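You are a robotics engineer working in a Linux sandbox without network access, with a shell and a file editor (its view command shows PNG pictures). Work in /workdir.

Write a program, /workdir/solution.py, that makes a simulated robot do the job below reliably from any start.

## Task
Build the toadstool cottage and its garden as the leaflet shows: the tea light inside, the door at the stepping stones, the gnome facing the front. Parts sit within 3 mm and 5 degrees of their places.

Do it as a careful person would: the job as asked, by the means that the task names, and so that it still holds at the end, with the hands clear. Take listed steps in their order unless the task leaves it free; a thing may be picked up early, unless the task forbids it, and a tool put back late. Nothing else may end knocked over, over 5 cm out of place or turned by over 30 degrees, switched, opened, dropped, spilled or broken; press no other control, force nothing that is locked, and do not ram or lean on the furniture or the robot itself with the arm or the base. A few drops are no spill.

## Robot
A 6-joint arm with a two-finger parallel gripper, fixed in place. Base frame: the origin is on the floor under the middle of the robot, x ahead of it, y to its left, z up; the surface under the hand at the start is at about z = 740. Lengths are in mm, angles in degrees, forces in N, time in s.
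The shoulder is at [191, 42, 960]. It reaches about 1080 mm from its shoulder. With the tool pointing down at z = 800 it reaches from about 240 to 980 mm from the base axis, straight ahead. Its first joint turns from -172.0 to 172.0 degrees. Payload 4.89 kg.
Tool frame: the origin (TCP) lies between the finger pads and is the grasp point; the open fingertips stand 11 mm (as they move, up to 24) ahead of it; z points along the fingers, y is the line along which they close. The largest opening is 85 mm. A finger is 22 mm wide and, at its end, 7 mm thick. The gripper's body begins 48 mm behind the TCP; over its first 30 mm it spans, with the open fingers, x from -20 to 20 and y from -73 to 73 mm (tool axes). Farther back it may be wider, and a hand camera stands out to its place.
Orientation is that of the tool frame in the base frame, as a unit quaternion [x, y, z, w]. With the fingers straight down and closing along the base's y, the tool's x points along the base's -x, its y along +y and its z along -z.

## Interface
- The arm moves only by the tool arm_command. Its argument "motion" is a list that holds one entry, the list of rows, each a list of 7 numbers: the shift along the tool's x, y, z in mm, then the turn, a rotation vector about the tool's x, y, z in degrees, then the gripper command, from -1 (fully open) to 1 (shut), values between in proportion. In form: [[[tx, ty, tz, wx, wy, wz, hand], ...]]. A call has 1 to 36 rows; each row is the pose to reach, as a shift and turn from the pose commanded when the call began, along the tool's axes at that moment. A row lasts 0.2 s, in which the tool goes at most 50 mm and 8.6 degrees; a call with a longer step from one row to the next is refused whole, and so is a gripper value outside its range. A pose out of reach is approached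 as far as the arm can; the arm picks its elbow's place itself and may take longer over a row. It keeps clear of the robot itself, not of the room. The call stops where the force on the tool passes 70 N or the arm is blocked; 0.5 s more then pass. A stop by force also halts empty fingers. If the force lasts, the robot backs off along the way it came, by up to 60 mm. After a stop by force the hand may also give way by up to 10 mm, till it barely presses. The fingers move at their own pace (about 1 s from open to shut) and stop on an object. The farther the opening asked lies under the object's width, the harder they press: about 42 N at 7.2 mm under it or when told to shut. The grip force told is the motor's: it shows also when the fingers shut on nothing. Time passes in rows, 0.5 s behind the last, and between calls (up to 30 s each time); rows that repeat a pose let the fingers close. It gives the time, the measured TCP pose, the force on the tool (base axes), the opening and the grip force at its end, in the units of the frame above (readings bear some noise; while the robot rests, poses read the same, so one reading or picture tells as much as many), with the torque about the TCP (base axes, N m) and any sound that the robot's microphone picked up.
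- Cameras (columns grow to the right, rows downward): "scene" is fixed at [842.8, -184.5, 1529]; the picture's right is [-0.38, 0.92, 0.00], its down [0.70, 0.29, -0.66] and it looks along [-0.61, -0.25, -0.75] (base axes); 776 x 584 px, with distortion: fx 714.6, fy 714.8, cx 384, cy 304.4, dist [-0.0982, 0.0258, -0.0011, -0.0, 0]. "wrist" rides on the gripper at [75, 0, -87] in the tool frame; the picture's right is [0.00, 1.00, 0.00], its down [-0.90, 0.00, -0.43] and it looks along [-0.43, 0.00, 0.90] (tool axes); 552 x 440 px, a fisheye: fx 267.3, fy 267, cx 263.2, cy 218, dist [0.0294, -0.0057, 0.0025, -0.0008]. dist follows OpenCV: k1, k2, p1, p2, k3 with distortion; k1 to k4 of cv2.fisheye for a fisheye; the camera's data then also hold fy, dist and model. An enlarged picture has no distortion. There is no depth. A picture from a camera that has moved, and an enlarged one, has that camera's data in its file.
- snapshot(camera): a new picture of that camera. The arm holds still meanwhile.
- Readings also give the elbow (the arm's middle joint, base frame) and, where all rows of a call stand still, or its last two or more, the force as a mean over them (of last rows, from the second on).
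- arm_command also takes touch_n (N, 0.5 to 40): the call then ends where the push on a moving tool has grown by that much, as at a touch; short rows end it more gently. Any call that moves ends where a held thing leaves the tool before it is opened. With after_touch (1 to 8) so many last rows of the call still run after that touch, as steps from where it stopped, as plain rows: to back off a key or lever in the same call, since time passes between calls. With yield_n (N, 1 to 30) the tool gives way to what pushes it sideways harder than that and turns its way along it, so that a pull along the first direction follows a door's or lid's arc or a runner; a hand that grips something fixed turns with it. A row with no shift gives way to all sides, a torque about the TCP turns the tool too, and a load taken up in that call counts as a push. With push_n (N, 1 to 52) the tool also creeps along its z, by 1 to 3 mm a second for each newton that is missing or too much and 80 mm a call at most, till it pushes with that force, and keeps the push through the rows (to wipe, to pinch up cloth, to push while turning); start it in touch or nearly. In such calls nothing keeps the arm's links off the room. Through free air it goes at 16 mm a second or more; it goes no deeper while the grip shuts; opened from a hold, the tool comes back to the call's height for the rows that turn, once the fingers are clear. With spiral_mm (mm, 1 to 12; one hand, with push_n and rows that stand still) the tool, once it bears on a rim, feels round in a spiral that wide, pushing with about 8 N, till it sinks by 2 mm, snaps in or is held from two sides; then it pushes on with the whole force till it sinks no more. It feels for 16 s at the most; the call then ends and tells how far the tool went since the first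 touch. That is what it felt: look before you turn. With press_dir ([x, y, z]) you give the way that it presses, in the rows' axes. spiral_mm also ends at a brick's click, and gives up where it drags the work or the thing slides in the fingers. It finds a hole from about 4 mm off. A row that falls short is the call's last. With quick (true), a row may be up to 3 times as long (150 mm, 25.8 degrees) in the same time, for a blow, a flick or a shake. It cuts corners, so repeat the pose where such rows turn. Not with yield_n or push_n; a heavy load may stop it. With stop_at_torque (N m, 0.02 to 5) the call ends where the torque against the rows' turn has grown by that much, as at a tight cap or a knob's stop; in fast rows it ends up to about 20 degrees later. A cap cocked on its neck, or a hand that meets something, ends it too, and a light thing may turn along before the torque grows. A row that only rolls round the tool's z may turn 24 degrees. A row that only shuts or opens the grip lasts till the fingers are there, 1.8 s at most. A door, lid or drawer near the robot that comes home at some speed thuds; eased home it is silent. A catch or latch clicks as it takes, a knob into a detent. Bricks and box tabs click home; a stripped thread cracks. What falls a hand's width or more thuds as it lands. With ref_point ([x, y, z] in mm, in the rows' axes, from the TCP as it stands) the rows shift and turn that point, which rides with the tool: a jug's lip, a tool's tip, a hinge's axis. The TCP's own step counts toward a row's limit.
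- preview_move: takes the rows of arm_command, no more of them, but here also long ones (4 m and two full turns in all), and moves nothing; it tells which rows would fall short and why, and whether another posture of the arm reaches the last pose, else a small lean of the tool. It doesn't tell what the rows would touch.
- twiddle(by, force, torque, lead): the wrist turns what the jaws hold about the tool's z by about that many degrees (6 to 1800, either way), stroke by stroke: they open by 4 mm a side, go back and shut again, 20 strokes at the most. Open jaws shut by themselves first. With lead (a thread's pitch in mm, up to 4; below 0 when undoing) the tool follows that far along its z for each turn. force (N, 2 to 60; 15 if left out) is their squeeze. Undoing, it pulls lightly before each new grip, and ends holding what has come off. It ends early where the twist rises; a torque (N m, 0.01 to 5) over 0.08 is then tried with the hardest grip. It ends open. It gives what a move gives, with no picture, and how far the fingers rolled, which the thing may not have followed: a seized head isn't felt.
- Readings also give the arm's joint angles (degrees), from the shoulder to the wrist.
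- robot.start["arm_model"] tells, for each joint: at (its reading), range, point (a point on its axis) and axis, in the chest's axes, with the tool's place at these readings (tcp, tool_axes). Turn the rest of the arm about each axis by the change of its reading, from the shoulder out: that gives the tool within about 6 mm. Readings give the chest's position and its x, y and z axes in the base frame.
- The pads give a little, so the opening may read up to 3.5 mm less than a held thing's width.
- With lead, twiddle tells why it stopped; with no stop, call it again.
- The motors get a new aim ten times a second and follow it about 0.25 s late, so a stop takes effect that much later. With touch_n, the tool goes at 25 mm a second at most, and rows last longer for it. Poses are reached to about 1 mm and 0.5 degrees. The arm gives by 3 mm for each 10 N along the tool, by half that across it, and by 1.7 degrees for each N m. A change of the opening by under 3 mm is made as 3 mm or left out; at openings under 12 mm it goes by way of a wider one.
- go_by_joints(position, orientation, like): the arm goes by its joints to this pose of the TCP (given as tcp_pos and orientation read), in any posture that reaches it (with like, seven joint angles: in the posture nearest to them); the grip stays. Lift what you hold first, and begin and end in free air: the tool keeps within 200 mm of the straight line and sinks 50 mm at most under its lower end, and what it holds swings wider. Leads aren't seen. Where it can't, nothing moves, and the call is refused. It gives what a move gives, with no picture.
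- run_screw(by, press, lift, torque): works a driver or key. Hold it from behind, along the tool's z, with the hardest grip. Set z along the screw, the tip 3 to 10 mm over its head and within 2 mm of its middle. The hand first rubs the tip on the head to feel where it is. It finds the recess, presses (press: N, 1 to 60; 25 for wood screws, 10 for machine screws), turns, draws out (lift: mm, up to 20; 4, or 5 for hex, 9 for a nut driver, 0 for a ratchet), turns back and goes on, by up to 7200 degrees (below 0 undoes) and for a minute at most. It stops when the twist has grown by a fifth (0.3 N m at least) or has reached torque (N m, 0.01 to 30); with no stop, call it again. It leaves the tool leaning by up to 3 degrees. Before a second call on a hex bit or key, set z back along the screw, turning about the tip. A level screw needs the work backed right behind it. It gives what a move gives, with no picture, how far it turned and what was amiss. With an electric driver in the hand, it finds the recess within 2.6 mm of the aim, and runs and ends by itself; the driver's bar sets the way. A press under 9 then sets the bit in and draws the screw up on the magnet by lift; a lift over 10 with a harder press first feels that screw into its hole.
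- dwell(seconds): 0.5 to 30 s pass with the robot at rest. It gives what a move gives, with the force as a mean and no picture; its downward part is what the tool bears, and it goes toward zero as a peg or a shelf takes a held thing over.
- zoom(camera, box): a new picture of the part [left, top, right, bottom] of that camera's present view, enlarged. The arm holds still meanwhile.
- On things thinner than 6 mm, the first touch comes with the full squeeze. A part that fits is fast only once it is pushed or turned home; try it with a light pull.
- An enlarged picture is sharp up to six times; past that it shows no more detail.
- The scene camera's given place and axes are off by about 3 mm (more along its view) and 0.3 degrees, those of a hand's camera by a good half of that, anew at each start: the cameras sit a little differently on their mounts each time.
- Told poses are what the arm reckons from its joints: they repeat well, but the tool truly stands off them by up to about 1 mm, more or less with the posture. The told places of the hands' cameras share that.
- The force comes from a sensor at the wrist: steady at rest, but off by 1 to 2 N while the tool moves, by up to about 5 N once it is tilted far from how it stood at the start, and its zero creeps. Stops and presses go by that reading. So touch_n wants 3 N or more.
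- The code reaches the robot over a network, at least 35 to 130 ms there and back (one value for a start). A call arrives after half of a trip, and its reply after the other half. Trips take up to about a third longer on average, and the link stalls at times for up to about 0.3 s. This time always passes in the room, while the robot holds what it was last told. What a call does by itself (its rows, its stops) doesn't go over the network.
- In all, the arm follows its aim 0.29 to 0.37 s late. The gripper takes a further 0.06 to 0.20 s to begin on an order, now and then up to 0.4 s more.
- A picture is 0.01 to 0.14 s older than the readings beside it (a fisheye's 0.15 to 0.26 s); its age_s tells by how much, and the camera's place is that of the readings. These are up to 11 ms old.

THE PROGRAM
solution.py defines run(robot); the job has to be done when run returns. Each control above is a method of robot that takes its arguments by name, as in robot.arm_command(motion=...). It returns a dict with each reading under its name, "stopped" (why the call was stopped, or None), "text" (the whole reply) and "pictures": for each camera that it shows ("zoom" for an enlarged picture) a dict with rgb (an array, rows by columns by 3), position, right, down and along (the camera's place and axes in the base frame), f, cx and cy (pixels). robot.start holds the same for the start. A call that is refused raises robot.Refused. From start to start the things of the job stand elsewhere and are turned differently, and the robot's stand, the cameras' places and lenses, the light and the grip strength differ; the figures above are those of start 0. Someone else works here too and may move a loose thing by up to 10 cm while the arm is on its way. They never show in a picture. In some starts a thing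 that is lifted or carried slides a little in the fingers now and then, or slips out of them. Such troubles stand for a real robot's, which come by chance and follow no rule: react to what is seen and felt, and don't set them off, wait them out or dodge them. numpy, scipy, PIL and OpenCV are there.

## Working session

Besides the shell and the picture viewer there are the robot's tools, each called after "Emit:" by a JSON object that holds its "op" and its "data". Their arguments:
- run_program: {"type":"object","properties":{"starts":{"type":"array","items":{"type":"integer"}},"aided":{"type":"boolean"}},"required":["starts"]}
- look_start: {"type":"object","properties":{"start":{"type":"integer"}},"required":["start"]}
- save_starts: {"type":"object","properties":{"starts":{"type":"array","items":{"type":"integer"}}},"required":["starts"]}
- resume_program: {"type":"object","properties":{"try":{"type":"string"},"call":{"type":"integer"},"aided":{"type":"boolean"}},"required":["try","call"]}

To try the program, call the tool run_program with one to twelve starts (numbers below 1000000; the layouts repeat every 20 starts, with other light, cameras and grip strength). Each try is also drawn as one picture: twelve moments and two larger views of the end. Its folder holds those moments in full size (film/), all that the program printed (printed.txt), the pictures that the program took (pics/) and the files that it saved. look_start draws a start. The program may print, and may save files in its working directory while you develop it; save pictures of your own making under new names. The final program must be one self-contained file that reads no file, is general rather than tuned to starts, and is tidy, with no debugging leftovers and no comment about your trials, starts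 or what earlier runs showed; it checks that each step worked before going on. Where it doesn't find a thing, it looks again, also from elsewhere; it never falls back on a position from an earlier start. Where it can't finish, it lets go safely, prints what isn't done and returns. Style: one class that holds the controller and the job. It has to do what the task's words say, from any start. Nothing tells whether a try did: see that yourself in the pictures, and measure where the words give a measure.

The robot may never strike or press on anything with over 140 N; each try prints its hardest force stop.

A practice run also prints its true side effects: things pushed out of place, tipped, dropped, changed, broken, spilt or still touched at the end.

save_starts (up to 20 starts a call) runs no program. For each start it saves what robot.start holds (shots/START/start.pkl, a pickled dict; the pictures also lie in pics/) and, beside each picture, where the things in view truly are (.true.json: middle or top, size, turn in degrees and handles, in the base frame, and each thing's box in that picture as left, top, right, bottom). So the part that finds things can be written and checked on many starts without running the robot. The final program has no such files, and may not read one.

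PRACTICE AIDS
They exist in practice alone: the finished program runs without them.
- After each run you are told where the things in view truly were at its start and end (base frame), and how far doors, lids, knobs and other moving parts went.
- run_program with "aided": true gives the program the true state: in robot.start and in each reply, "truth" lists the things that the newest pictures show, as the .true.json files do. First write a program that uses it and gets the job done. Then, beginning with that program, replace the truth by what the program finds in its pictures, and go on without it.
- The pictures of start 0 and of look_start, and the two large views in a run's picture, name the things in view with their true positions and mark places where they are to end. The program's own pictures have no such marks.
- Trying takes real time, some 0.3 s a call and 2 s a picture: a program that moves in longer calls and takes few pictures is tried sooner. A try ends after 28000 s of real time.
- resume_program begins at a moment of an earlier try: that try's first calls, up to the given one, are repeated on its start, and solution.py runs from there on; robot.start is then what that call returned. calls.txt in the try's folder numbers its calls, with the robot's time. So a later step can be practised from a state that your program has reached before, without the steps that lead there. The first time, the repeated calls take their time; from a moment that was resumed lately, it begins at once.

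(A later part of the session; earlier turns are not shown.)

```bash
cd /workdir && cat src/a_geometry.py src/b_kit.py src/d_hand.py
```

```text
"""Builds the toadstool cottage night light and its garden, in the order of its leaflet.

Every piece of the kit is described as a few convex solids.  The same description serves to find the
piece in the hand camera's pictures (by its edges and colours) and to choose grips that keep the hand
clear of everything else.  Poses are 4 x 4 matrices; lengths are in mm and angles in degrees.
"""
import itertools
from types import SimpleNamespace as Record

import cv2
import numpy as np
from scipy.spatial import ConvexHull, KDTree
from scipy.spatial.transform import Rotation


# ---------------------------------------------------------------------------------------------- poses

def pose(x=0.0, y=0.0, z=0.0, yaw=0.0, pitch=0.0, roll=0.0):
    T = np.eye(4)
    T[:3, :3] = Rotation.from_euler("ZYX", [yaw, pitch, roll], degrees=True).as_matrix()
    T[:3, 3] = x, y, z
    return T


def nudge(v):
    """The pose given by a shift and a rotation vector."""
    T = np.eye(4)
    T[:3, :3] = Rotation.from_rotvec(v[3:6], degrees=True).as_matrix()
    T[:3, 3] = v[:3]
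    return T


def inverse(T):
    return np.linalg.inv(T)


def apply(T, points):
    return np.asarray(points, float) @ T[:3, :3].T + T[:3, 3]


def shifted(T, by):
    moved = T.copy()
    moved[:3, 3] += by
    return moved


def raised(T, height):
    return shifted(T, (0, 0, height))


def unit(v):
    return v / (np.linalg.norm(v, axis=-1, keepdims=True) + 1e-12)


def wrap(angle):
    return (angle + 180) % 360 - 180


def heading(T):
    return np.degrees(np.arctan2(-T[0, 1], T[1, 1]))


def lean(T):
    return np.degrees(np.arccos(np.clip(T[2, 2], -1, 1)))


def distance(A, B):
    return np.linalg.norm(A[:3, 3] - B[:3, 3])


def angle_between(A, B):
    return np.degrees(Rotation.from_matrix(A[:3, :3].T @ B[:3, :3]).magnitude())


def turned_about(T, point, yaw):
    pivot = pose(*point)
    return pivot @ pose(yaw=yaw) @ inverse(pivot) @ T


# --------------------------------------------------------------------------------------------- solids

def solid(corners, colour, step=1.0):
    """A convex solid: its planes, points along its edges and points on its skin."""
    corners = np.asarray(corners, float)
    hull = ConvexHull(corners)
    normals = hull.equations[:, :3]
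    edges = []
    for i, k in itertools.product(range(len(normals)), range(3)):
        j = hull.neighbors[i, k]
        bend = normals[i] @ normals[j]
        if j > i and bend < 1 - 1e-6:
            a, b = corners[np.delete(hull.simplices[i], k)]
            count = int(round(np.linalg.norm(b - a) / step))
            for t in (np.arange(count) + 0.5) / max(count, 1):
                edges.append(np.r_[a + t * (b - a), unit(b - a), normals[i], normals[j], bend < 0.7])
    triangles = corners[hull.simplices]
    areas = np.linalg.norm(np.cross(*(triangles[:, 1:] - triangles[:, :1]).swapaxes(0, 1)), axis=1) / 2
    count = max(8, int(areas.sum() / (2 * step) ** 2))
    face = np.searchsorted(np.cumsum(areas), (np.arange(count) + 0.5) / count * areas.sum())
    spread = np.arange(count)[:, None] * [0.7548776662, 0.5698402910] % 1
    spread = np.where(spread.sum(1, keepdims=True) > 1, 1 - spread, spread)
    skin = np.einsum("nk,nkd->nd", np.c_[spread, 1 - spread.sum(1)], triangles[face])
    middle = (corners.min(0) + corners.max(0)) / 2
    return Record(planes=np.unique(hull.equations.round(6), axis=0), edges=np.reshape(edges, (-1, 13)),
                  skin=np.c_[skin, normals[face]], colour=colour, middle=middle,
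                  radius=np.linalg.norm(corners - middle, axis=1).max())


def placed(s, T):
    """The solid, moved to that pose."""
    turned = lambda columns: (columns.reshape(-1, 3) @ T[:3, :3].T).reshape(columns.shape)
    return Record(planes=s.planes @ inverse(T), colour=s.colour, middle=apply(T, s.middle), radius=s.radius,
                  edges=np.c_[apply(T, s.edges[:, :3]), turned(s.edges[:, 3:12]), s.edges[:, 12]],
                  skin=np.c_[apply(T, s.skin[:, :3]), turned(s.skin[:, 3:])])


def box(xs, ys, zs):
    return np.array(list(itertools.product(xs, ys, zs)), float)


def lathe(profile, x=0.0, y=0.0, sides=24):
    """Corners of a body of revolution, from (radius, height) pairs."""
    a = np.arange(sides) * 2 * np.pi / sides
    grow = 1 + (np.pi / sides) ** 2 / 3
    return np.vstack([np.c_[x + grow * r * np.cos(a), y + grow * r * np.sin(a), np.full(sides, z)]
                      for r, z in profile])


def ball(x, y, z, radius):
    a = np.radians(np.arange(-80, 81, 20))
    return lathe(zip(radius * np.cos(a), z + radius * np.sin(a)), x, y, 16)


def slab(outline, z0, z1):
    return np.array([(x, y, z) for x, y in outline for z in (z0, z1)])


def round_peg(radius, length, x=0.0):
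    return lathe([(radius - 1, 0), (radius, 1), (radius, length)], x, sides=16)


def square_peg(half, length):
    foot = (1.1 - half, half - 1.1)
    return np.vstack([box(foot, foot, [0]), box((-half, half), (-half, half), (1.1, length))])


def round_hole(x, y, radius, z=0.0, colour="dark"):
    return solid(lathe([(radius, z), (radius, z + 0.15)], x, y, 16 if radius < 8 else 40), colour, 0.7)


def square_hole(x, y, half):
    return solid(box((x - half, x + half), (y - half, y + half), (0, 0.15)), "dark", 0.7)


def body(solids):
    """Several solids as one rigid body."""
    edges = np.vstack([s.edges for s in solids])
    skin = np.vstack([s.skin for s in solids])
    cloud = np.vstack([edges[:, :3], skin[:, :3]])
    cloud = cloud[np.unique((cloud / 2).round(), axis=0, return_index=True)[1]]
    middle = (cloud.min(0) + cloud.max(0)) / 2
    return Record(solids=solids, edges=edges, skin=skin, cloud=cloud, middle=middle,
                  colours=np.concatenate([[s.colour] * len(s.skin) for s in solids]),
                  radius=np.linalg.norm(cloud - middle, axis=1).max())


def thinned(rows, most):
    """Indices of evenly spread rows."""
    return np.linspace(0, len(rows) - 1, min(most, len(rows))).round().astype(int)


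def share_inside(points, bodies):
    """The share of the points that lie well inside any of the placed bodies."""
    inside = np.zeros(len(points), bool)
    for shape, T in bodies:
        local = apply(inverse(T), points)
        for s in shape.solids:
            if np.linalg.norm(local - s.middle, axis=1).min() < s.radius:
                inside |= (local @ s.planes[:, :3].T + s.planes[:, 3]).max(1) < 0.5
    return inside.mean()


def hidden(points, eye, bodies, slack):
    """Which of the points the placed bodies hide from the eye."""
    blocked = np.zeros(len(points), bool)
    points = points + slack * unit(eye - points)
    for shape, T in bodies:
        back = inverse(T)
        starts = apply(back, points)
        rays = apply(back, eye) - starts
        ahead, lengths = unit(rays), np.linalg.norm(rays, axis=1)

        def passing(item):
            to = item.middle - starts
            along = np.clip(np.sum(to * ahead, 1), 0, lengths)
            return ~blocked & (np.linalg.norm(to - along[:, None] * ahead, axis=1) < item.radius)

        if not passing(shape).any():
            continue
        for s in shape.solids:
            near = np.flatnonzero(passing(s))
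            outside = starts[near] @ s.planes[:, :3].T + s.planes[:, 3] + 0.03
            rate = rays[near] @ s.planes[:, :3].T
            t = -outside / np.where(np.abs(rate) < 1e-9, 1e-9, rate)
            enters = np.where(rate < -1e-9, t, 0).max(1, initial=0)
            blocked[near] = enters < np.where(rate < -1e-9, 1, t).min(1, initial=1)
    return blocked


def visible_edges(shape, T, eye, others=()):
    """Points of the body's creases and outline seen from the eye, with their directions (body frame)."""
    E = shape.edges
    to_eye = apply(inverse(T), eye) - E[:, :3]
    first, second = np.sum(E[:, 6:9] * to_eye, 1) > 0, np.sum(E[:, 9:12] * to_eye, 1) > 0
    E = E[(first != second) | (first & (E[:, 12] > 0))]
    return E[~hidden(apply(T, E[:, :3]), eye, [(shape, T), *others], 0.4), :6]


def visible_skin(shape, T, eye, most=400):
    """Points of the body's skin that face the eye and are seen from it, with their colours."""
    S = shape.skin
    facing = np.sum(S[:, 3:] * unit(apply(inverse(T), eye) - S[:, :3]), 1)
    keep = np.flatnonzero(facing > 0.35)
    keep = keep[::1 + len(keep) // most]
    keep = keep[~hidden(apply(T, S[keep, :3]), eye, [(shape, T)], 0.02)]
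    return S[keep, :3], shape.colours[keep]


# -------------------------------------------------------------------------------------------- the kit
# A piece's frame has its origin under its middle and z up; the gnome and the door face along y.

PEG = 12.0
PLATE_THICKNESS = 19.0
BOARD_THICKNESS = 6.7
BOARD_HALF = (300, 285)
POST_HOLES = [(38, -38), (-38, -38), (38, 38), (-38, 38)]
FENCE_HOLES = [(-153, 20), (-153, 56), (-134, 72), (-98, 72)]
TRUNK_HOLE = (-124, -24)
GNOME_HOLE = (-76, 50)
POST_HEIGHT = 67.0
RECESS_DEPTH = 6.5


def plate_holes():
    return [round_hole(0, 0, 19.4), round_hole(*TRUNK_HOLE, 6.35), square_hole(*GNOME_HOLE, 4),
            *(square_hole(x, y, 5) for x, y in POST_HOLES), *(round_hole(x, y, 3.4) for x, y in FENCE_HOLES)]


def plate_solids():
    """The base plate, about the middle of the tea light's recess at the level of the lawn."""
    corners = [(x, y, 0) for x in (-153.5, 49.5) for y in (-49.5, 73.8)]
    outline = np.vstack([lathe([(11.5, 0)], x, y)[:, :2] for x, y, _ in corners])
    oval = lathe([(1, 0)])[:, :2] * (10.5, 7.3)
    return [solid(slab(outline, -PLATE_THICKNESS, -0.6), "rack", 2.5), solid(slab(outline, -0.6, 0), "lawn", 2.5),
            *(solid(slab(oval + at, 0, 0.15), "grey") for at in ((0, 55), (-5, 72))), *plate_holes()]


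def post_solids():
    rails = [box((3.45 * x, 8.9 * x), (3.45 * y, 8.9 * y), (PEG, 79)) for x in (-1, 1) for y in (-1, 1)]
    return [solid(square_peg(4.6, PEG), "wood"), *(solid(rail, "wood", 1.2) for rail in rails),
            solid(box((-4.6, 4.6), (-4.6, 4.6), (PEG, 79)), "wood", 1.2),
            solid(lathe([(3.4, 79), (3.4, 86), (2.4, 87)], sides=16), "wood", 0.7)]


def tea_light_solids():
    return [solid(lathe([(17.5, 0), (18.2, 0.7), (18.2, 16.5), (17.5, 17.2)], sides=32), "white"),
            solid(lathe([(2, 18), (3.9, 23), (3, 28), (0.6, 34)], sides=12), "yellow")]


def arch(half, foot, top, proud, colour):
    a = np.radians(np.arange(0, 181, 15))
    outline = [(-half, foot), (half, foot), *zip(half * np.cos(a), top - half + half * np.sin(a))]
    return solid([(x, y, z) for x, z in outline for y in (-proud, proud)], colour)


def wall_solids(door):
    sheet = solid(box((-33, 33), (-3, 3), (0, 64)), "cream", 1.2)
    if door:
        return [sheet, arch(15, 0.5, 47, 3.15, "bark"), arch(4.7, 30, 39.5, 3.3, "yellow")]
    return [sheet, arch(12, 25, 54, 3.15, "bark"), arch(10, 27, 52, 3.3, "yellow")]


def frame_solids():
    """Sectors round the middle hole, with the peg holes marked on both faces."""
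    a = np.radians(np.arange(0, 361, 15))
    ring = np.c_[np.cos(a), np.sin(a)]
    rim = 50 * ring / np.abs(ring).max(1, keepdims=True)
    sectors = [solid(slab([*(26.95 * ring[k:k + 2]), *rim[k:k + 2]], 0, 10), "board", 1.2) for k in range(24)]
    for s in sectors:
        s.edges = s.edges[(np.abs(s.edges[:, :2]).max(1) > 49.9) & (np.abs(s.edges[:, 5]) < 0.5)
                          | (np.hypot(*s.edges[:, :2].T) < 27.0) & (np.abs(s.edges[:, 5]) < 0.5)]
    return sectors + [round_hole(x, y, 3.8, z) for x, y in POST_HOLES for z in (-0.15, 10)]


def dome_height(r):
    return 9 + 45 * np.sqrt(1 - (r / 70.2) ** 2)


def roof_solids():
    radii = 70.2 * np.sin(np.radians(np.arange(9, 90.1, 9)).clip(0, 1.5707))
    solids = [solid(lathe([(69, 6), *zip(radii, dome_height(radii))], sides=48), "red", 2),
              solid(lathe([(25, 0), (26, 1), (26, 6)], sides=32), "wood", 2),
              solid(lathe([(11, 52), (11, 74)]), "bark"), round_hole(0, 0, 3.4, 74)]
    for k in range(12):
        r, radial = (33, 7.8) if k % 2 == 0 else (57, 6.6)
        spot = np.vstack([lathe([(s, 0)], sides=16)[:, :2] for s in (0.5, 1)]) * (radial, 8.4) + (r, 0)
        skin = np.c_[spot, dome_height(np.hypot(*spot.T)) + 0.3]
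        solids.append(solid(apply(pose(yaw=30 * k), np.vstack([skin, [0.9 * r, 0, dome_height(r) - 5]])), "white"))
    return solids


def puff_solids():
    balls = [ball(0, 0, 18, 6.2), ball(-1.75, 0.4, 25.5, 8.7), ball(2.45, -0.5, 35, 7.2)]
    return [solid(round_peg(2.9, 13), "wood", 0.6), *(solid(corners, "grey", 0.7) for corners in balls)]


def trunk_solids():
    return [solid(round_peg(5.9, 32), "bark", 0.8),
            solid(lathe([(3.4, 32), (3.4, 82), (2.4, 83)], sides=16), "bark", 0.8)]


def tier_solids(radius, top_radius, height):
    profile = [(radius - 2, 0), (radius - 0.6, 1), (radius, 3.5), (radius, 8.6), (top_radius + 0.5, height - 0.5),
               (top_radius - 1, height)]
    cone = solid(lathe(profile, sides=32), "fir")
    ends = (-0.15, height) if top_radius > 4 else (-0.15,)
    return [cone, *(round_hole(0, 0, 3.75, z) for z in ends)]


def fence_solids():
    picket = [(-3.55, PEG), (3.55, PEG), (-3.55, 37), (3.55, 37), (-0.5, 42), (0.5, 42)]
    pickets = [[(at + x, y, z) for x, z in picket for y in (-3, 3)] for at in (-18, -6, 6, 18)]
    rails = [box((-24.1, 24.1), (-1.5, 1.5), (z - 2, z + 2)) for z in (20, 31)]
    return [solid(corners, "white", 0.8) for corners in (*pickets, *rails, *(round_peg(3, PEG, x) for x in (-18, 18)))]


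def gnome_solids():
    beard = [(12.7 * np.sin(a), 12.7 * np.cos(a), z) for z in np.linspace(16.5, 36.5, 6)
             for a in np.linspace(-1, 1, 9) * (z - 16.3) / 20.5]
    return [solid(square_peg(3.5, PEG), "wood", 0.7),
            solid(lathe([(11.3, PEG), (12.2, 13.5), (12.2, 28), (11.3, 36.6)]), "blue", 0.7),
            solid(lathe([(11.3, 36.6), (0.9, 62.5)]), "orange", 0.7),
            solid([*beard, (0, 0, 26)], "cream", 0.5), solid(ball(0, 11.8, 33.5, 3.7), "pink", 0.4)]


def lying_poses(shape, rolls):
    """The ways in which the body comes to rest on a flat surface, other than upright."""
    centre = shape.skin[:, :3].mean(0)
    rests = []
    for roll in rolls:
        poses = [pose(pitch=pitch) @ pose(yaw=roll) for pitch in range(50, 184, 2)]
        heights = np.array([apply(T, centre)[2] - apply(T, shape.cloud)[:, 2].min() for T in poses])
        for k in range(1, len(poses) - 1):
            if heights[k] == heights[max(0, k - 8):k + 9].min() and (k < 60 or roll == rolls[0]):
                rests.append(shifted(poses[k], (0, 0, heights[k]) - apply(poses[k], centre)))
    return rests


def pinch(at, width, bite, direction=0, play=90, cost=0.0):
    """A place to grip a piece.

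    at: the middle of the grip; width: the piece's width there; bite: how far the fingertips should reach
    past the middle; direction: the closing line's turn from y, which may vary by the play.
    """
    return Record(at=at, width=width, bite=bite, direction=direction, play=play, cost=cost)


def kind(name, solids, turns, pinches, rolls=(0,), soft=False, slot=None):
    """A sort of piece.

    turns: how many turns about its axis look alike (0 for a round piece); rolls: the turns about that
    axis with which it may lie; slot: the kind in whose slots it is stood up, if not in its own.
    """
    shape = body(solids)
    return Record(name=name, shape=shape, turns=turns, pinches=pinches, soft=soft, slot=slot or name,
                  lying=lying_poses(shape, rolls))


def make_kinds():
    """All sorts of pieces, the ones that are easiest to tell coming first."""
    wall = [pinch((0, 0, 56), 6, 8, play=0), pinch((0, 0, 46), 66, 6, 90, 0, cost=8)]
    fence = [pinch((0, 0, 30), 6, 8, play=0), pinch((0, 0, 31), 48.2, 4, 90, 0, cost=8)]
    frame = [pinch(apply(pose(yaw=a), (0, 38.4, 5)), 23, 8, a, 0) for a in range(0, 360, 90)]
    return {k.name: k for k in (
        kind("roof", roof_solids(), 6, [pinch((0, 0, 65), 22, 8)], ()),
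        kind("ceiling frame", frame_solids(), 4, frame, ()),
        kind("door wall", wall_solids(True), 2, wall, (90,)),
        kind("window wall", wall_solids(False), 2, wall, (90,)),
        kind("post", post_solids(), 4, [pinch((0, 0, 70), 18, 8, a, 0) for a in (0, 90)]),
        kind("tea light", tea_light_solids(), 0, [pinch((0, 0, 13), 36.4, 4.5)]),
        kind("large fir tier", tier_solids(27.2, 14.4, 22), 0, [pinch((0, 0, 5.5), 54, 3.5)]),
        kind("middle fir tier", tier_solids(22.2, 11.5, 20), 0, [pinch((0, 0, 5.5), 44, 3.5)]),
        kind("top fir tier", tier_solids(16.2, 2.1, 28), 0, [pinch((0, 0, 5.5), 32, 3.5)]),
        kind("fence", fence_solids(), 2, fence, (90,)),
        kind("gnome", gnome_solids(), 1, [pinch((0, 0, 23), 24, 7, 90)], range(0, 360, 45), True, "fir trunk"),
        kind("fir trunk", trunk_solids(), 0, [pinch((0, 0, 72), 6.8, 10)]),
        kind("smoke puff", puff_solids(), 1, [pinch((-1.75, 0.4, 25.5), 17, 5)], range(0, 360, 90)))}


def make_racks(kinds):
    """The racks that the pieces come in.  A slot is a kind's name and the pose in which that kind stands."""
    def rack(turns, bars, slots, spare=(), covered=False):
        bare = body([solid(bar, "rack", 2) for bar in bars])
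        loaded = body(bare.solids + [placed(s, T) for name, T in slots for s in kinds[name].shape.solids])
        return Record(bare=bare, shape=loaded, cue=loaded if covered else bare, turns=turns, slots=[*slots, *spare])

    def row(*items):
        return [(name, pose(x, y, 3)) for name, x, y in items]

    return [rack(1, [box((-143, 143), (-16, 16), (0, 15))],
                 row(("fence", -111, 0), ("fence", -33, 0), ("fir trunk", 125, 0)),
                 row(("gnome", 33.3, 0), ("smoke puff", 80, 0))),
            rack(2, [box((-93, 93), (-17.8, 17.8), (0, 15))], row(*(("post", x, 0) for x in (-75, -25, 25, 75)))),
            rack(1, [box((-45, 45), (-75, 75), (0, 13))],
                 row(("door wall", 0, 57), *(("window wall", 0, y) for y in (19, -19, -57)))),
            rack(2, [box((x - 3.8, x + 3.8), (-60, 60), (0, 9)) for x in (-25, 25)],
                 [("ceiling frame", pose(z=9))], covered=True)]


def make_board():
    """The board under the kit; only the skin along its rim tells where it lies."""
    sheet = solid(box(*((-half, half) for half in BOARD_HALF), (-BOARD_THICKNESS, 0)), "board", 4)
    sheet.skin = sheet.skin[(np.abs(sheet.skin[:, :2]) - BOARD_HALF).max(1) > -12]
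    return body([sheet])


def make_leaflet():
    return body([solid(apply(pose(roll=29), box((-207, 207), (-2, 0), (0, 302))), "white", 3)])


def make_steps():
    """The leaflet's steps: the kind, its place on the plate, how far it slides in, and the steps that bear it."""
    steps = []

    def add(name, place, depth, hosts=()):
        steps.append(Record(name=name, place=place, depth=depth, hosts=hosts, piece=None))
        return steps[-1]

    posts = [add("post", pose(x, y, -PEG), PEG) for x, y in POST_HOLES]
    add("tea light", pose(z=-RECESS_DEPTH), RECESS_DEPTH)
    for name, a, b, yaw in (("window wall", 0, 1, 180), ("window wall", 0, 2, -90), ("window wall", 1, 3, 90),
                            ("door wall", 2, 3, 0)):
        add(name, pose(*np.add(POST_HOLES[a], POST_HOLES[b]) / 2, 0, yaw), POST_HEIGHT, (posts[a], posts[b]))
    frame = add("ceiling frame", pose(z=POST_HEIGHT), 8, posts)
    roof = add("roof", pose(z=POST_HEIGHT + 0.5), 9.5, (frame,))
    add("smoke puff", pose(z=POST_HEIGHT + 74.5 - PEG), PEG, (roof,))
    trunk = add("fir trunk", pose(*TRUNK_HOLE, -14), 14)
    for name, height in (("large fir tier", 18), ("middle fir tier", 40), ("top fir tier", 60)):
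        add(name, pose(*TRUNK_HOLE, height), 69 - height, (trunk,))
    for first, yaw in ((0, 90), (2, 0)):
        add("fence", pose(*np.mean(FENCE_HOLES[first:first + 2], 0), -PEG, yaw), PEG)
    add("gnome", pose(*GNOME_HOLE, -PEG), PEG)
    return steps


# ------------------------------------------------------------------------------------------- the hand
# The hand's frame is the tool's, turned so that z points from the fingertips to the wrist.  The fingers
# close along y and the camera sits on the -x side.

TOOL = np.diag([-1.0, 1.0, -1.0, 1.0])
OPEN = 85.0
TABLE_HEIGHT = 740.0
ARM_OFFSET = 191.0


def finger_reach(opening):
    """How far the fingertips stand ahead of the TCP."""
    return np.interp(opening, (0, 20, 40, 60, 85), (24.1, 23.9, 22.3, 19.0, 10.8))


def hand_boxes(opening):
    """Boxes round the hand, as ranges along x, y and z; the camera's comes first."""
    tip, half = -finger_reach(opening), opening / 2
    boxes = [((-98, -30), (-22, 22), (80, 118)), ((35, 57), (-17, 17), (82, 122)),
             ((-35, 35), (-35, 35), (90, 280)), ((-20, 20), (-73, 73), (48, 95))]
    links = [(7, 7, tip, tip + 4), (11, 7, tip + 3, tip + 38), (7.5, 14, tip + 6, tip + 42),
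             (14, 25, tip + 40, 48), (14, 46 - half / 3, 33, 48)]
    for side, (x, thickness, low, high) in itertools.product((-1, 1), links):
        boxes.append(((-x, x), sorted((side * half, side * (half + thickness))), (low, high)))
    return np.array(boxes, float)


def lowest(boxes, T):
    return (boxes * T[2, :3, None]).min(2).sum(1).min() + T[2, 3]


def gap(cloud, boxes, poses):
    """The least distance between the points and the boxes at any of the poses, from about 0 to 25 mm."""
    least = 25.0
    low, high = boxes[:, :, 0].astype(np.float32), boxes[:, :, 1].astype(np.float32)
    for points, T in itertools.product((cloud[::16], cloud), poses):
        local = apply(inverse(T), points[points[:, 2] > lowest(boxes, T) - least]).astype(np.float32)
        local = local[np.all((local > low.min(0) - least) & (local < high.max(0) + least), axis=1), None]
        outside = np.maximum(np.maximum(low - local, local - high), 0)
        least = np.sqrt(np.square(outside).sum(-1).min(initial=least ** 2))
        if least < 1:
            break
    return least


def neutral_yaw(position):
    """The hand's yaw at which the last joint is in the middle of its range."""
    x, y = position[:2]
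    return np.degrees(np.arctan2(y, x) - np.arcsin(ARM_OFFSET / max(np.hypot(x, y), 1.5 * ARM_OFFSET)))


def wrist_turn(T):
    return wrap(heading(T) - neutral_yaw(T[:3, 3]))


def clearance(others, own, floor, hand, grip, lifts):
    """The room that the opened hand has at a piece, and at heights above it; others and own are point clouds."""
    boxes = hand_boxes(grip.opening)
    low = min(lowest(boxes, hand), lowest(hand_boxes(grip.width), hand))
    if abs(wrist_turn(hand)) > 155 or lean(hand) > 65 or low < floor + 1:
        return 0.0
    room = gap(own, boxes, [hand])
    if room < 1.5:
        return 0.0
    near = (others[:, 2] > floor + 0.5) & (np.abs(others[:, :2] - hand[:2, 3]).max(1) < 130 + 3 * lean(hand))
    return min(room + 2, gap(others[near], boxes, [raised(hand, z) for z in lifts]))


def between(A, B, pace, turn=8.0):
    """Poses from A (left out) to B, at most pace mm apart, turning the way that the wrist's range allows."""
    ends = []
    for T in (A, B):
        yaw, pitch, roll = Rotation.from_matrix(T[:3, :3]).as_euler("ZYX", degrees=True)
        neutral = neutral_yaw(T[:3, 3])
        ends.append(np.r_[T[:3, 3], neutral + wrap(yaw - neutral), pitch, roll])
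    change = ends[1] - ends[0]
    swing = np.linalg.norm(change[3:5]) + abs(change[5])
    count = int(max(1, np.ceil(np.linalg.norm(change[:3]) / pace), np.ceil(swing / turn)))
    return [pose(*(ends[0] + change * k / count)) for k in range(1, count + 1)]


def through(poses, pace, turn=8.0):
    return [T for A, B in zip(poses, poses[1:]) for T in between(A, B, pace, turn)]


def alike(kind, T):
    """The poses in which the piece looks as it does at T."""
    count = kind.turns or 24
    return [T @ pose(yaw=360 * k / count) for k in range(count)]


def deviation(kind, A, B):
    """By how many mm and degrees two poses of a piece differ."""
    shift = np.linalg.norm(apply(A, kind.shape.middle) - apply(B, kind.shape.middle))
    turn = min(angle_between(T, B) for T in alike(kind, A)) if kind.turns else lean(inverse(A) @ B)
    return shift, turn


def grips(kind, T, floor):
    """The ways to hold a piece that rests at T, the best first.  Each has the hand's pose in the piece's frame."""
    found = []
    for p in kind.pinches:
        fingers = hand_boxes(p.width)[4:]
        for off, side, pitch in itertools.product(range(-p.play, max(p.play, 1), 15), (0, 180), range(-60, 61, 15)):
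            deepest = pose(*p.at, p.direction + side + off, pitch) @ pose(z=finger_reach(p.width) - p.bite)
            if lean(T @ deepest) > 65:
                continue
            off_floor = max(0, floor + 1.2 - lowest(fingers, T @ deepest)) / (T @ deepest)[2, 2]
            for less, room in itertools.product((0, 3, 6), (14, 7)):
                hand = deepest @ pose(z=off_floor + less)
                if lowest(fingers, T @ hand) < apply(T, p.at)[2] - 1:
                    cost = p.cost + abs(pitch) / 15 + less / 2 + (room < 10) + (off / 35) ** 2 * (kind.turns == 1)
                    found.append(Record(cost=cost, hand=hand, at=p.at, width=p.width,
                                        opening=min(OPEN, p.width + room)))
    return sorted(found, key=lambda grip: grip.cost)


def search_pattern(step, rings):
    """Sideways offsets, from the middle outward."""
    offsets = [np.zeros(3)]
    for ring in range(1, rings + 1):
        angles = (np.arange(6 * ring) * (1 + 6 * (ring // 2)) % (6 * ring)) * 2 * np.pi / (6 * ring)
        offsets += list(ring * step * np.c_[np.cos(angles), np.sin(angles), 0 * angles])
    return offsets
```

```bash
cd /workdir && sed -n 303,436p src/e_builder.py; cat src/z_dev.py; cat x_gnome.py; cat lg.sh
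```

```text
        tint = sample(scene.tint, project(scene, np.dstack([area.ground, np.full(area.ground.shape[:2], level)])))
        green = cv2.morphologyEx(np.uint8((tint[..., 0] < -0.25) & (tint[..., 1] < -0.4)), cv2.MORPH_OPEN, np.ones((7, 7)))
        count, labels, sizes, _ = cv2.connectedComponentsWithStats(green)
        if count < 2:
            raise RuntimeError("the base plate is not to be seen")
        lawn = labels == 1 + np.argmax(sizes[1:, cv2.CC_STAT_AREA])
        scene.tint -= np.median(tint[lawn], 0) - np.float32(COLOURS["lawn"][:3])
        middle = np.r_[area.ground[lawn].mean(0), level]
        views = self.survey([middle])
        guess = self.find_fixture(chart(views, [middle], 180), Record(shape=self.plate_shape, turns=1), level)
        if guess is None:
            raise RuntimeError("the base plate is not to be seen")
        self.find_square([scene, *views], make_leaflet(), [guess @ pose(z=-PLATE_THICKNESS, yaw=a) @ pose(y=-180)
                                                          for a in range(0, 360, 90)])
        self.plate = raised(guess, self.feel_level(apply(guess, (-80, 0, 0))) - level)
        self.floor = self.plate[2, 3] - PLATE_THICKNESS
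        self.fixtures.append((self.plate_shape, self.plate))
        self.calibrate()

    def feel_level(self, point):
        above = pose(*point, neutral_yaw(point)) @ pose(z=finger_reach(0))
        self.opening = 0.0
        self.travel(raised(above, 12))
        if self.feel_down(above[2, 3] - 12, 3, above[2, 3] + np.arange(-8, 9, 8)):
            raise RuntimeError("the base plate is not to be felt")
        level = self.hand[2, 3] - finger_reach(0)
        self.move(raised(self.hand, 40))
        return level

    def calibrate(self):
        """Finds how the camera really sits on the hand, from pictures of the plate's holes from all sides."""
        views, hands = [], []
        for turn, u, pitch in ((-90, -105, 0), (-90, 0, 20), (0, 0, 0), (0, -105, -15), (90, 0, 0), (90, -105, 20)):
            point = apply(self.plate, (u, 15, 0))
            view = self.look_from([self.viewpoint(point, neutral_yaw(point) + turn, 12, 200, pitch)], point, 72)
            if view:
                views.append(view)
                hands.append(self.hand)
        if len(views) < 4:
            raise RuntimeError("the camera cannot get round the base plate")
        terms = np.vstack([np.c_[T[:3, :3], np.eye(3)] for T in hands])
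        misses = np.concatenate([(view.camera - T @ self.mount)[:3, 3] for view, T in zip(views, hands)])
        on_hand, self.told_offset = np.linalg.solve(terms.T @ terms + 0.005 * np.eye(6), terms.T @ misses).reshape(2, 3)
        self.mount = shifted(self.mount, on_hand)
        told = [shifted(view.camera, -self.told_offset) for view in views]
        for view, camera in zip(views, told):
            view.camera = camera
        seen = [best_near([view], self.plate_shape, [self.plate], grid(18, 1), 0.7, 200)[1] for view in views]
        terms = np.vstack([np.c_[np.eye(2), -camera[:2, :3]] for camera in told])
        misses = np.concatenate([(T - self.plate)[:2, 3] for T in seen])
        rough = np.linalg.solve(terms.T @ terms + np.diag([0, 0, 0.01, 0.01, 1]), terms.T @ misses)
        plate, error = shifted(self.plate, (*rough[:2], 0)), pose(*rough[2:])
        v = fit_edges(views, body(plate_holes()),
                      lambda v: [inverse(camera @ error @ nudge(v[6:])) @ plate @ nudge(v[:6]) for camera in told],
                      (10, 10, 0, 0, 0, 2, 3, 3, 4, 0.3, 0.3, 0.3), (3, 3, 2, 1, 0.7, 0.5))
        self.plate[:] = plate @ nudge(v[:6])
        self.mount_error = error @ nudge(v[6:])
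        tints = []
        for view, camera in zip(views, told):
            view.camera = camera @ self.mount_error
            points, colours = visible_skin(self.plate_shape, self.plate, view.camera[:3, 3])
            pixels = project(view, apply(self.plate, points[colours == "lawn"]))
            tints.append(sample(view.tint, pixels[in_picture(view, pixels), None])[:, 0])
        self.cast = self.cast + np.median(np.vstack(tints), 0) - COLOURS["lawn"][:3]
        if np.median([rating([view], self.plate_shape, self.plate) for view in views]) < SEEN:
            raise RuntimeError("the holes of the base plate are not clear")

    def assembly(self):
        """The base plate and what is built on it, as one body."""
        parts = [placed(s, inverse(self.plate) @ p.at) for p in self.built() for s in p.kind.shape.solids]
        return body(self.plate_shape.solids + parts)

    def move_assembly(self, T):
        for piece in self.built():
            piece.at = T @ inverse(self.plate) @ piece.at
        self.plate[:] = T

    def watch_plate(self, point):
        """Follows small shifts of the base plate, from a picture taken past the held piece."""
        view, whole = self.screen([self.photograph(point, 105)], self.plate_shape)[0], self.assembly()
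        view.others.append((self.held.piece.kind.shape, view.hand @ self.held.pose))
        sums = lambda T: slide(view, template(whole, T, view.camera[:3, 3], view.others, 400), np.zeros((1, 3)), 0.5)
        T = refine([view], whole, self.plate, (1, 1, 0, 0, 0, 0.4), reaches=(3, 2, 1.2, 0.7))
        edges, share = sums(T)[:2, 0]
        if share > 0.1 and edges < 0.25 * share:
            raise RuntimeError("the base plate is no longer where it was")
        if share > 0.1 and edges > 1.02 * sums(self.plate)[0, 0]:
            self.move_assembly(T)

    def find_plate_again(self):
        whole = self.assembly()
        points = apply(self.plate, [(-130, 40, 0), (30, 40, 0), (-50, 90, 0)])
        area = chart(self.survey(points), points, 220)
        T = self.plate
        if rating(self.screen(area.views, self.plate_shape), whole, T) < SEEN:
            found = self.candidates(area, Record(shape=whole, turns=1), [pose(z=T[2, 3])], 4, self.plate_shape)
            if not found or found[0][0] < 0.3:
                raise RuntimeError("the base plate is not to be seen")
            T = pose(*found[0][1][:2, 3], T[2, 3], heading(found[0][1]))
        self.move_assembly(refine(area.views, whole, T, (2, 2, 0, 0, 0, 1), reaches=(3, 2, 1.2, 0.7)))

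    def kit_points(self, spread=1.0):
        """Points round the base plate from which wide pictures show the whole kit."""
        spots = [(260, 10), (260, 200), (90, 200), (-80, 200), (-240, 190), (-240, 20), (-80, 30), (90, 30)]
        return apply(self.plate, [(spread * u - 50, spread * v, -10) for u, v in spots])

    def find_kit(self):
        """Finds the board, the racks and the pieces, as far as they show in one survey."""
        area = chart(self.survey(self.kit_points()), self.kit_points(), 180)
        for rack in make_racks(self.kinds):
            T = self.find_fixture(area, rack, self.floor)
            if T is not None:
                self.fixtures.append((rack.bare, T))
                self.slots += [(name, T @ slot) for name, slot in rack.slots]
        middle = raised(self.plate, -PLATE_THICKNESS)
        self.board = self.find_square(area.views, make_board(), [middle, middle @ pose(yaw=90)])
        for name, T in self.slots:
            piece = next(p for p in self.pieces if p.kind.name == name and p.at is None)
            if rating(self.screen(showing(area.views, piece.kind.shape, T)), piece.kind.shape, T) > 0.4:
                piece.at = T
        for kind in self.kinds.values():
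            for piece in self.pieces:
                if piece.kind is kind and piece.at is None:
                    found = self.whereabouts(piece, area)
                    piece.at = found[0] if found else None

    def favour_board(self, area):
        """Makes finds in the chart count the less, the farther they lie off the board."""
        local = apply(inverse(self.board), np.dstack([area.ground, area.wanted]))[..., :2]
        area.wanted = np.interp((np.abs(local) - BOARD_HALF).max(-1), (30, 100), (1, 0.5))

    def whereabouts(self, piece, area):
        """Where the piece may be in a chart, the likeliest pose first."""
        kind = piece.kind


# ---- development wrapper
import warnings; warnings.filterwarnings('ignore', 'Gimbal')
import json, time as _time, traceback as _tb
np.set_printoptions(precision=2, suppress=True, linewidth=200)
LOG = [None]
def log(*a): print(*a, file=LOG[0], flush=True)
def fmt(T):
    if T is None: return 'None'
    y, p, r = Rotation.from_matrix(T[:3, :3]).as_euler('ZYX', degrees=True)
    return '(%.1f %.1f %.1f|%.1f %.1f %.1f)' % (*T[:3, 3], y, p, r)
def js(o): return o.tolist() if hasattr(o, 'tolist') else str(o)
class Rec:
    def __init__(s, robot):
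        s.r = robot; s.start = robot.start; s.Refused = robot.Refused; s.n = 0; s.truth = []; s.zooms = 0; s.tn = -9
        s.f = open('replies.txt', 'w') if getattr(robot, 'replay', 0) != 1 else None
        s.ev = open('events.txt', 'w') if getattr(robot, 'replay', 0) != 1 else None
        s.save('start', {}, robot.start)
    def save(s, name, kw, r):
        if r.get('truth') and r.get('pictures'): s.truth = r['truth']; s.tn = s.n
        if name == 'zoom': s.zooms += 1
        if s.f:
            r = dict(r); r['pictures'] = {k: {a: b for a, b in p.items() if a != 'rgb'} for k, p in (r.get('pictures') or {}).items()}
            if name != 'preview_move': r['text'] = r.get('text', '')[-150:]
            if name != 'zoom': r.pop('truth', None)
            if 'motion' in kw: kw = dict(kw, motion=[len(kw['motion'][0]), np.round(kw['motion'][0][-1], 2)])
            s.f.write(json.dumps([name, kw, r], default=js) + '\n'); s.f.flush()
    def __getattr__(s, name):
        def f(**kw):
            s.n += 1
            r = getattr(s.r, name)(**kw); s.save(name, kw, r); return r
        return f
class Dev(CottageBuilder):
    def say(s, *a): log('%4d %5.0f' % (s.robot.n, s.reading['time_s']), *a)
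    def dump(s, ev, **k):
        if s.robot.ev:
            k.update(ev=ev, n=s.robot.n, mount=s.mount, told_offset=s.told_offset, mount_error=s.mount_error, cast=s.cast, plate=s.plate, pieces=[(p.kind.name, p.at) for p in s.pieces], board=s.board)
            s.robot.ev.write(json.dumps(k, default=js) + '\n'); s.robot.ev.flush()
    def photograph(s, *a, **k):
        v = super().photograph(*a, **k); v.index = s.robot.zooms - 1; v.width = s.reading['width']; return v
    def true(s, name, T):
        if T is None or s.robot.tn < s.robot.n - 2: return ''
        c = apply(T, s.kinds[name].shape.middle)
        L = [t for t in s.robot.truth if all(w in t['name'] for w in name.split()) and 'centre' in t]
        if not L: return ''
        t = min(L, key=lambda t: np.linalg.norm(t['centre'] - c))
        return 'TRUE d=%s yaw %.0f tilt %s' % (np.round(np.array(t['centre']) - c, 1), wrap(t['yaw'] + 180), t['tilt'])
    def follow(s, path, **o):
        r = super().follow(path, **o)
        if not r: s.say('   stop', o.get('touch_n'), 'to z %.1f' % path[-1][2, 3], 'at', s.reading['tcp_pos'], s.reading['ft_force'], s.reading['width'], '' if 'touch_n' in o else (s.reading['stopped'] or '')[:80])
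        return r
    def fit(s, piece, views, T, reach):
        U, m = super().fit(piece, views, T, reach)
        s.dump('fit', kind=piece.kind.name, views=[(v.index, v.width) for v in views], start=T, reach=reach, result=U, merit=m)
        s.say('  fit', piece.kind.name, [v.index for v in views], fmt(U), '%.2f' % m, 'moved', (U - T)[:3, 3], s.true(piece.kind.name, U)); return U, m
    def candidates(s, area, thing, rests, count, piece=None):
        t = _time.time(); f = super().candidates(area, thing, rests, count, piece)
        s.say('  cand', getattr(thing, 'name', '%.0f' % thing.shape.radius), '%.1fs' % (_time.time() - t), ' '.join('%.2f%s' % (m, fmt(T)) for m, T in f[:2])); return f
    def plan(s, piece, places):
        t = _time.time(); p = super().plan(piece, places)
        s.say('  plan', '%.1fs' % (_time.time() - t), *(('cost %.1f' % p.cost, 'grip', fmt(p.grip.hand), p.grip.opening, 'hand', fmt(p.place @ p.grip.hand)) if p else ('NONE',))); return p
    def track(s):
        h=s.held; old=h.pose; v=super().track(); k=h.piece.kind
        s.dump('held', kind=k.name, views=[(h.view.index, h.view.width), (v.index, v.width)], start=h.first, result=h.pose, at=h.grip.at)
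        d=inverse(h.first) @ h.pose
        if h.pose is old or distance(d, np.eye(4)) > .5: s.say('  SLID', [h.view.index, v.index], 'NONE' if h.pose is old else fmt(d))
        return v
    def hover(s, place, depth):
        old=s.held.first; super().hover(place, depth); k=s.held.piece.kind
        s.say('  hover', [s.robot.zooms-1], s.reading['width'], fmt(inverse(old) @ s.held.first), s.true(k.name, s.hand @ s.held.pose))
    def watch_plate(s, p):
        old=s.plate.copy(); s.dump('watch', kind='plate', views=[(s.robot.zooms, s.reading['width'])], held=(s.held.piece.kind.name, s.held.pose), built=[(q.kind.name, q.at) for q in s.built()]); super().watch_plate(p)
        if distance(old, s.plate) > 0: s.say('  plate moved', (s.plate @ inverse(old) @ np.r_[p, 1])[:2] - p[:2], fmt(s.plate))
    def find_plate_again(s):
        super().find_plate_again(); s.say('  plate again', fmt(s.plate))
    def set_fingers(s, o):
        old = s.opening; super().set_fingers(o)
        if o < old - 1 and o < 21: s.say('   fingers', o, s.reading['width'])
    def insert(s, place, depth, rings):
        n = s.robot.zooms; r = super().insert(place, depth, rings); s.say('  seated' if r else '  NOT IN', 'tries', s.robot.zooms - n, fmt(inverse(place) @ s.hand @ s.held.pose)); return r
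    def find_square(s, views, shape, g):
        n = len(s.fixtures); T = super().find_square(views, shape, g); s.say('  square', len(s.fixtures) - n, fmt(inverse(g[0]) @ s.fixtures[-1][1])); return T
    def calibrate(s):
        super().calibrate(); s.say('plate', fmt(s.plate), 'mount', fmt(s.mount_error), s.mount[:3, 3], s.told_offset, s.cast)
    def find_kit(s):
        super().find_kit(); s.say('unseen', [p.kind.name for p in s.pieces if p.at is None])
    def carry_out(s, step):
        if ONLY and step.name not in ONLY:
            s.ghosts = getattr(s, 'ghosts', []) + [apply(s.plate @ step.place, s.kinds[step.name].shape.cloud)] * GHOSTS; return
        s.say('STEP', step.name, 'cpu %.0f' % _time.process_time()); super().carry_out(step)
        AFTER(s, step)
    def obstacles(s, but=None): return np.vstack([super().obstacles(but), *getattr(s, 'ghosts', [])])
ONLY = (); GHOSTS = 1
def AFTER(s, step): pass
_print = print
def print(*a, **k):
    _print(*a, **k)
    if 'file' not in k and LOG[0]: _print('!!!', *a, file=LOG[0], flush=True)
def run(robot):
    LOG[0] = LOG[0] or open('log.txt', 'w')
    try: Dev(Rec(robot)).run()
    except Exception: log(_tb.format_exc()); raise
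ONLY=('gnome',)
def AFTER(s, step):
    piece=step.piece
    for k in range(3):
        step.piece=None
        views=s.locate(piece, s.place_of(step))
        slot=[T for n,T in s.slots if n=='gnome'][0]
        plan=s.plan(piece,[slot@pose(yaw=90*k)])
        if not plan: continue
        s.pick(piece,plan.grip,views); s.set_down(plan.place)
        CottageBuilder.carry_out(s,step)
#!/bin/sh
# compact log: lg.sh run
grep -v "   fingers\|  cand" runs/$1/log.txt | sed 's/ moved \[[^]]*\]//; s/TRUE //; s/ \+/ /g' | cut -c1-${2:-140}
```

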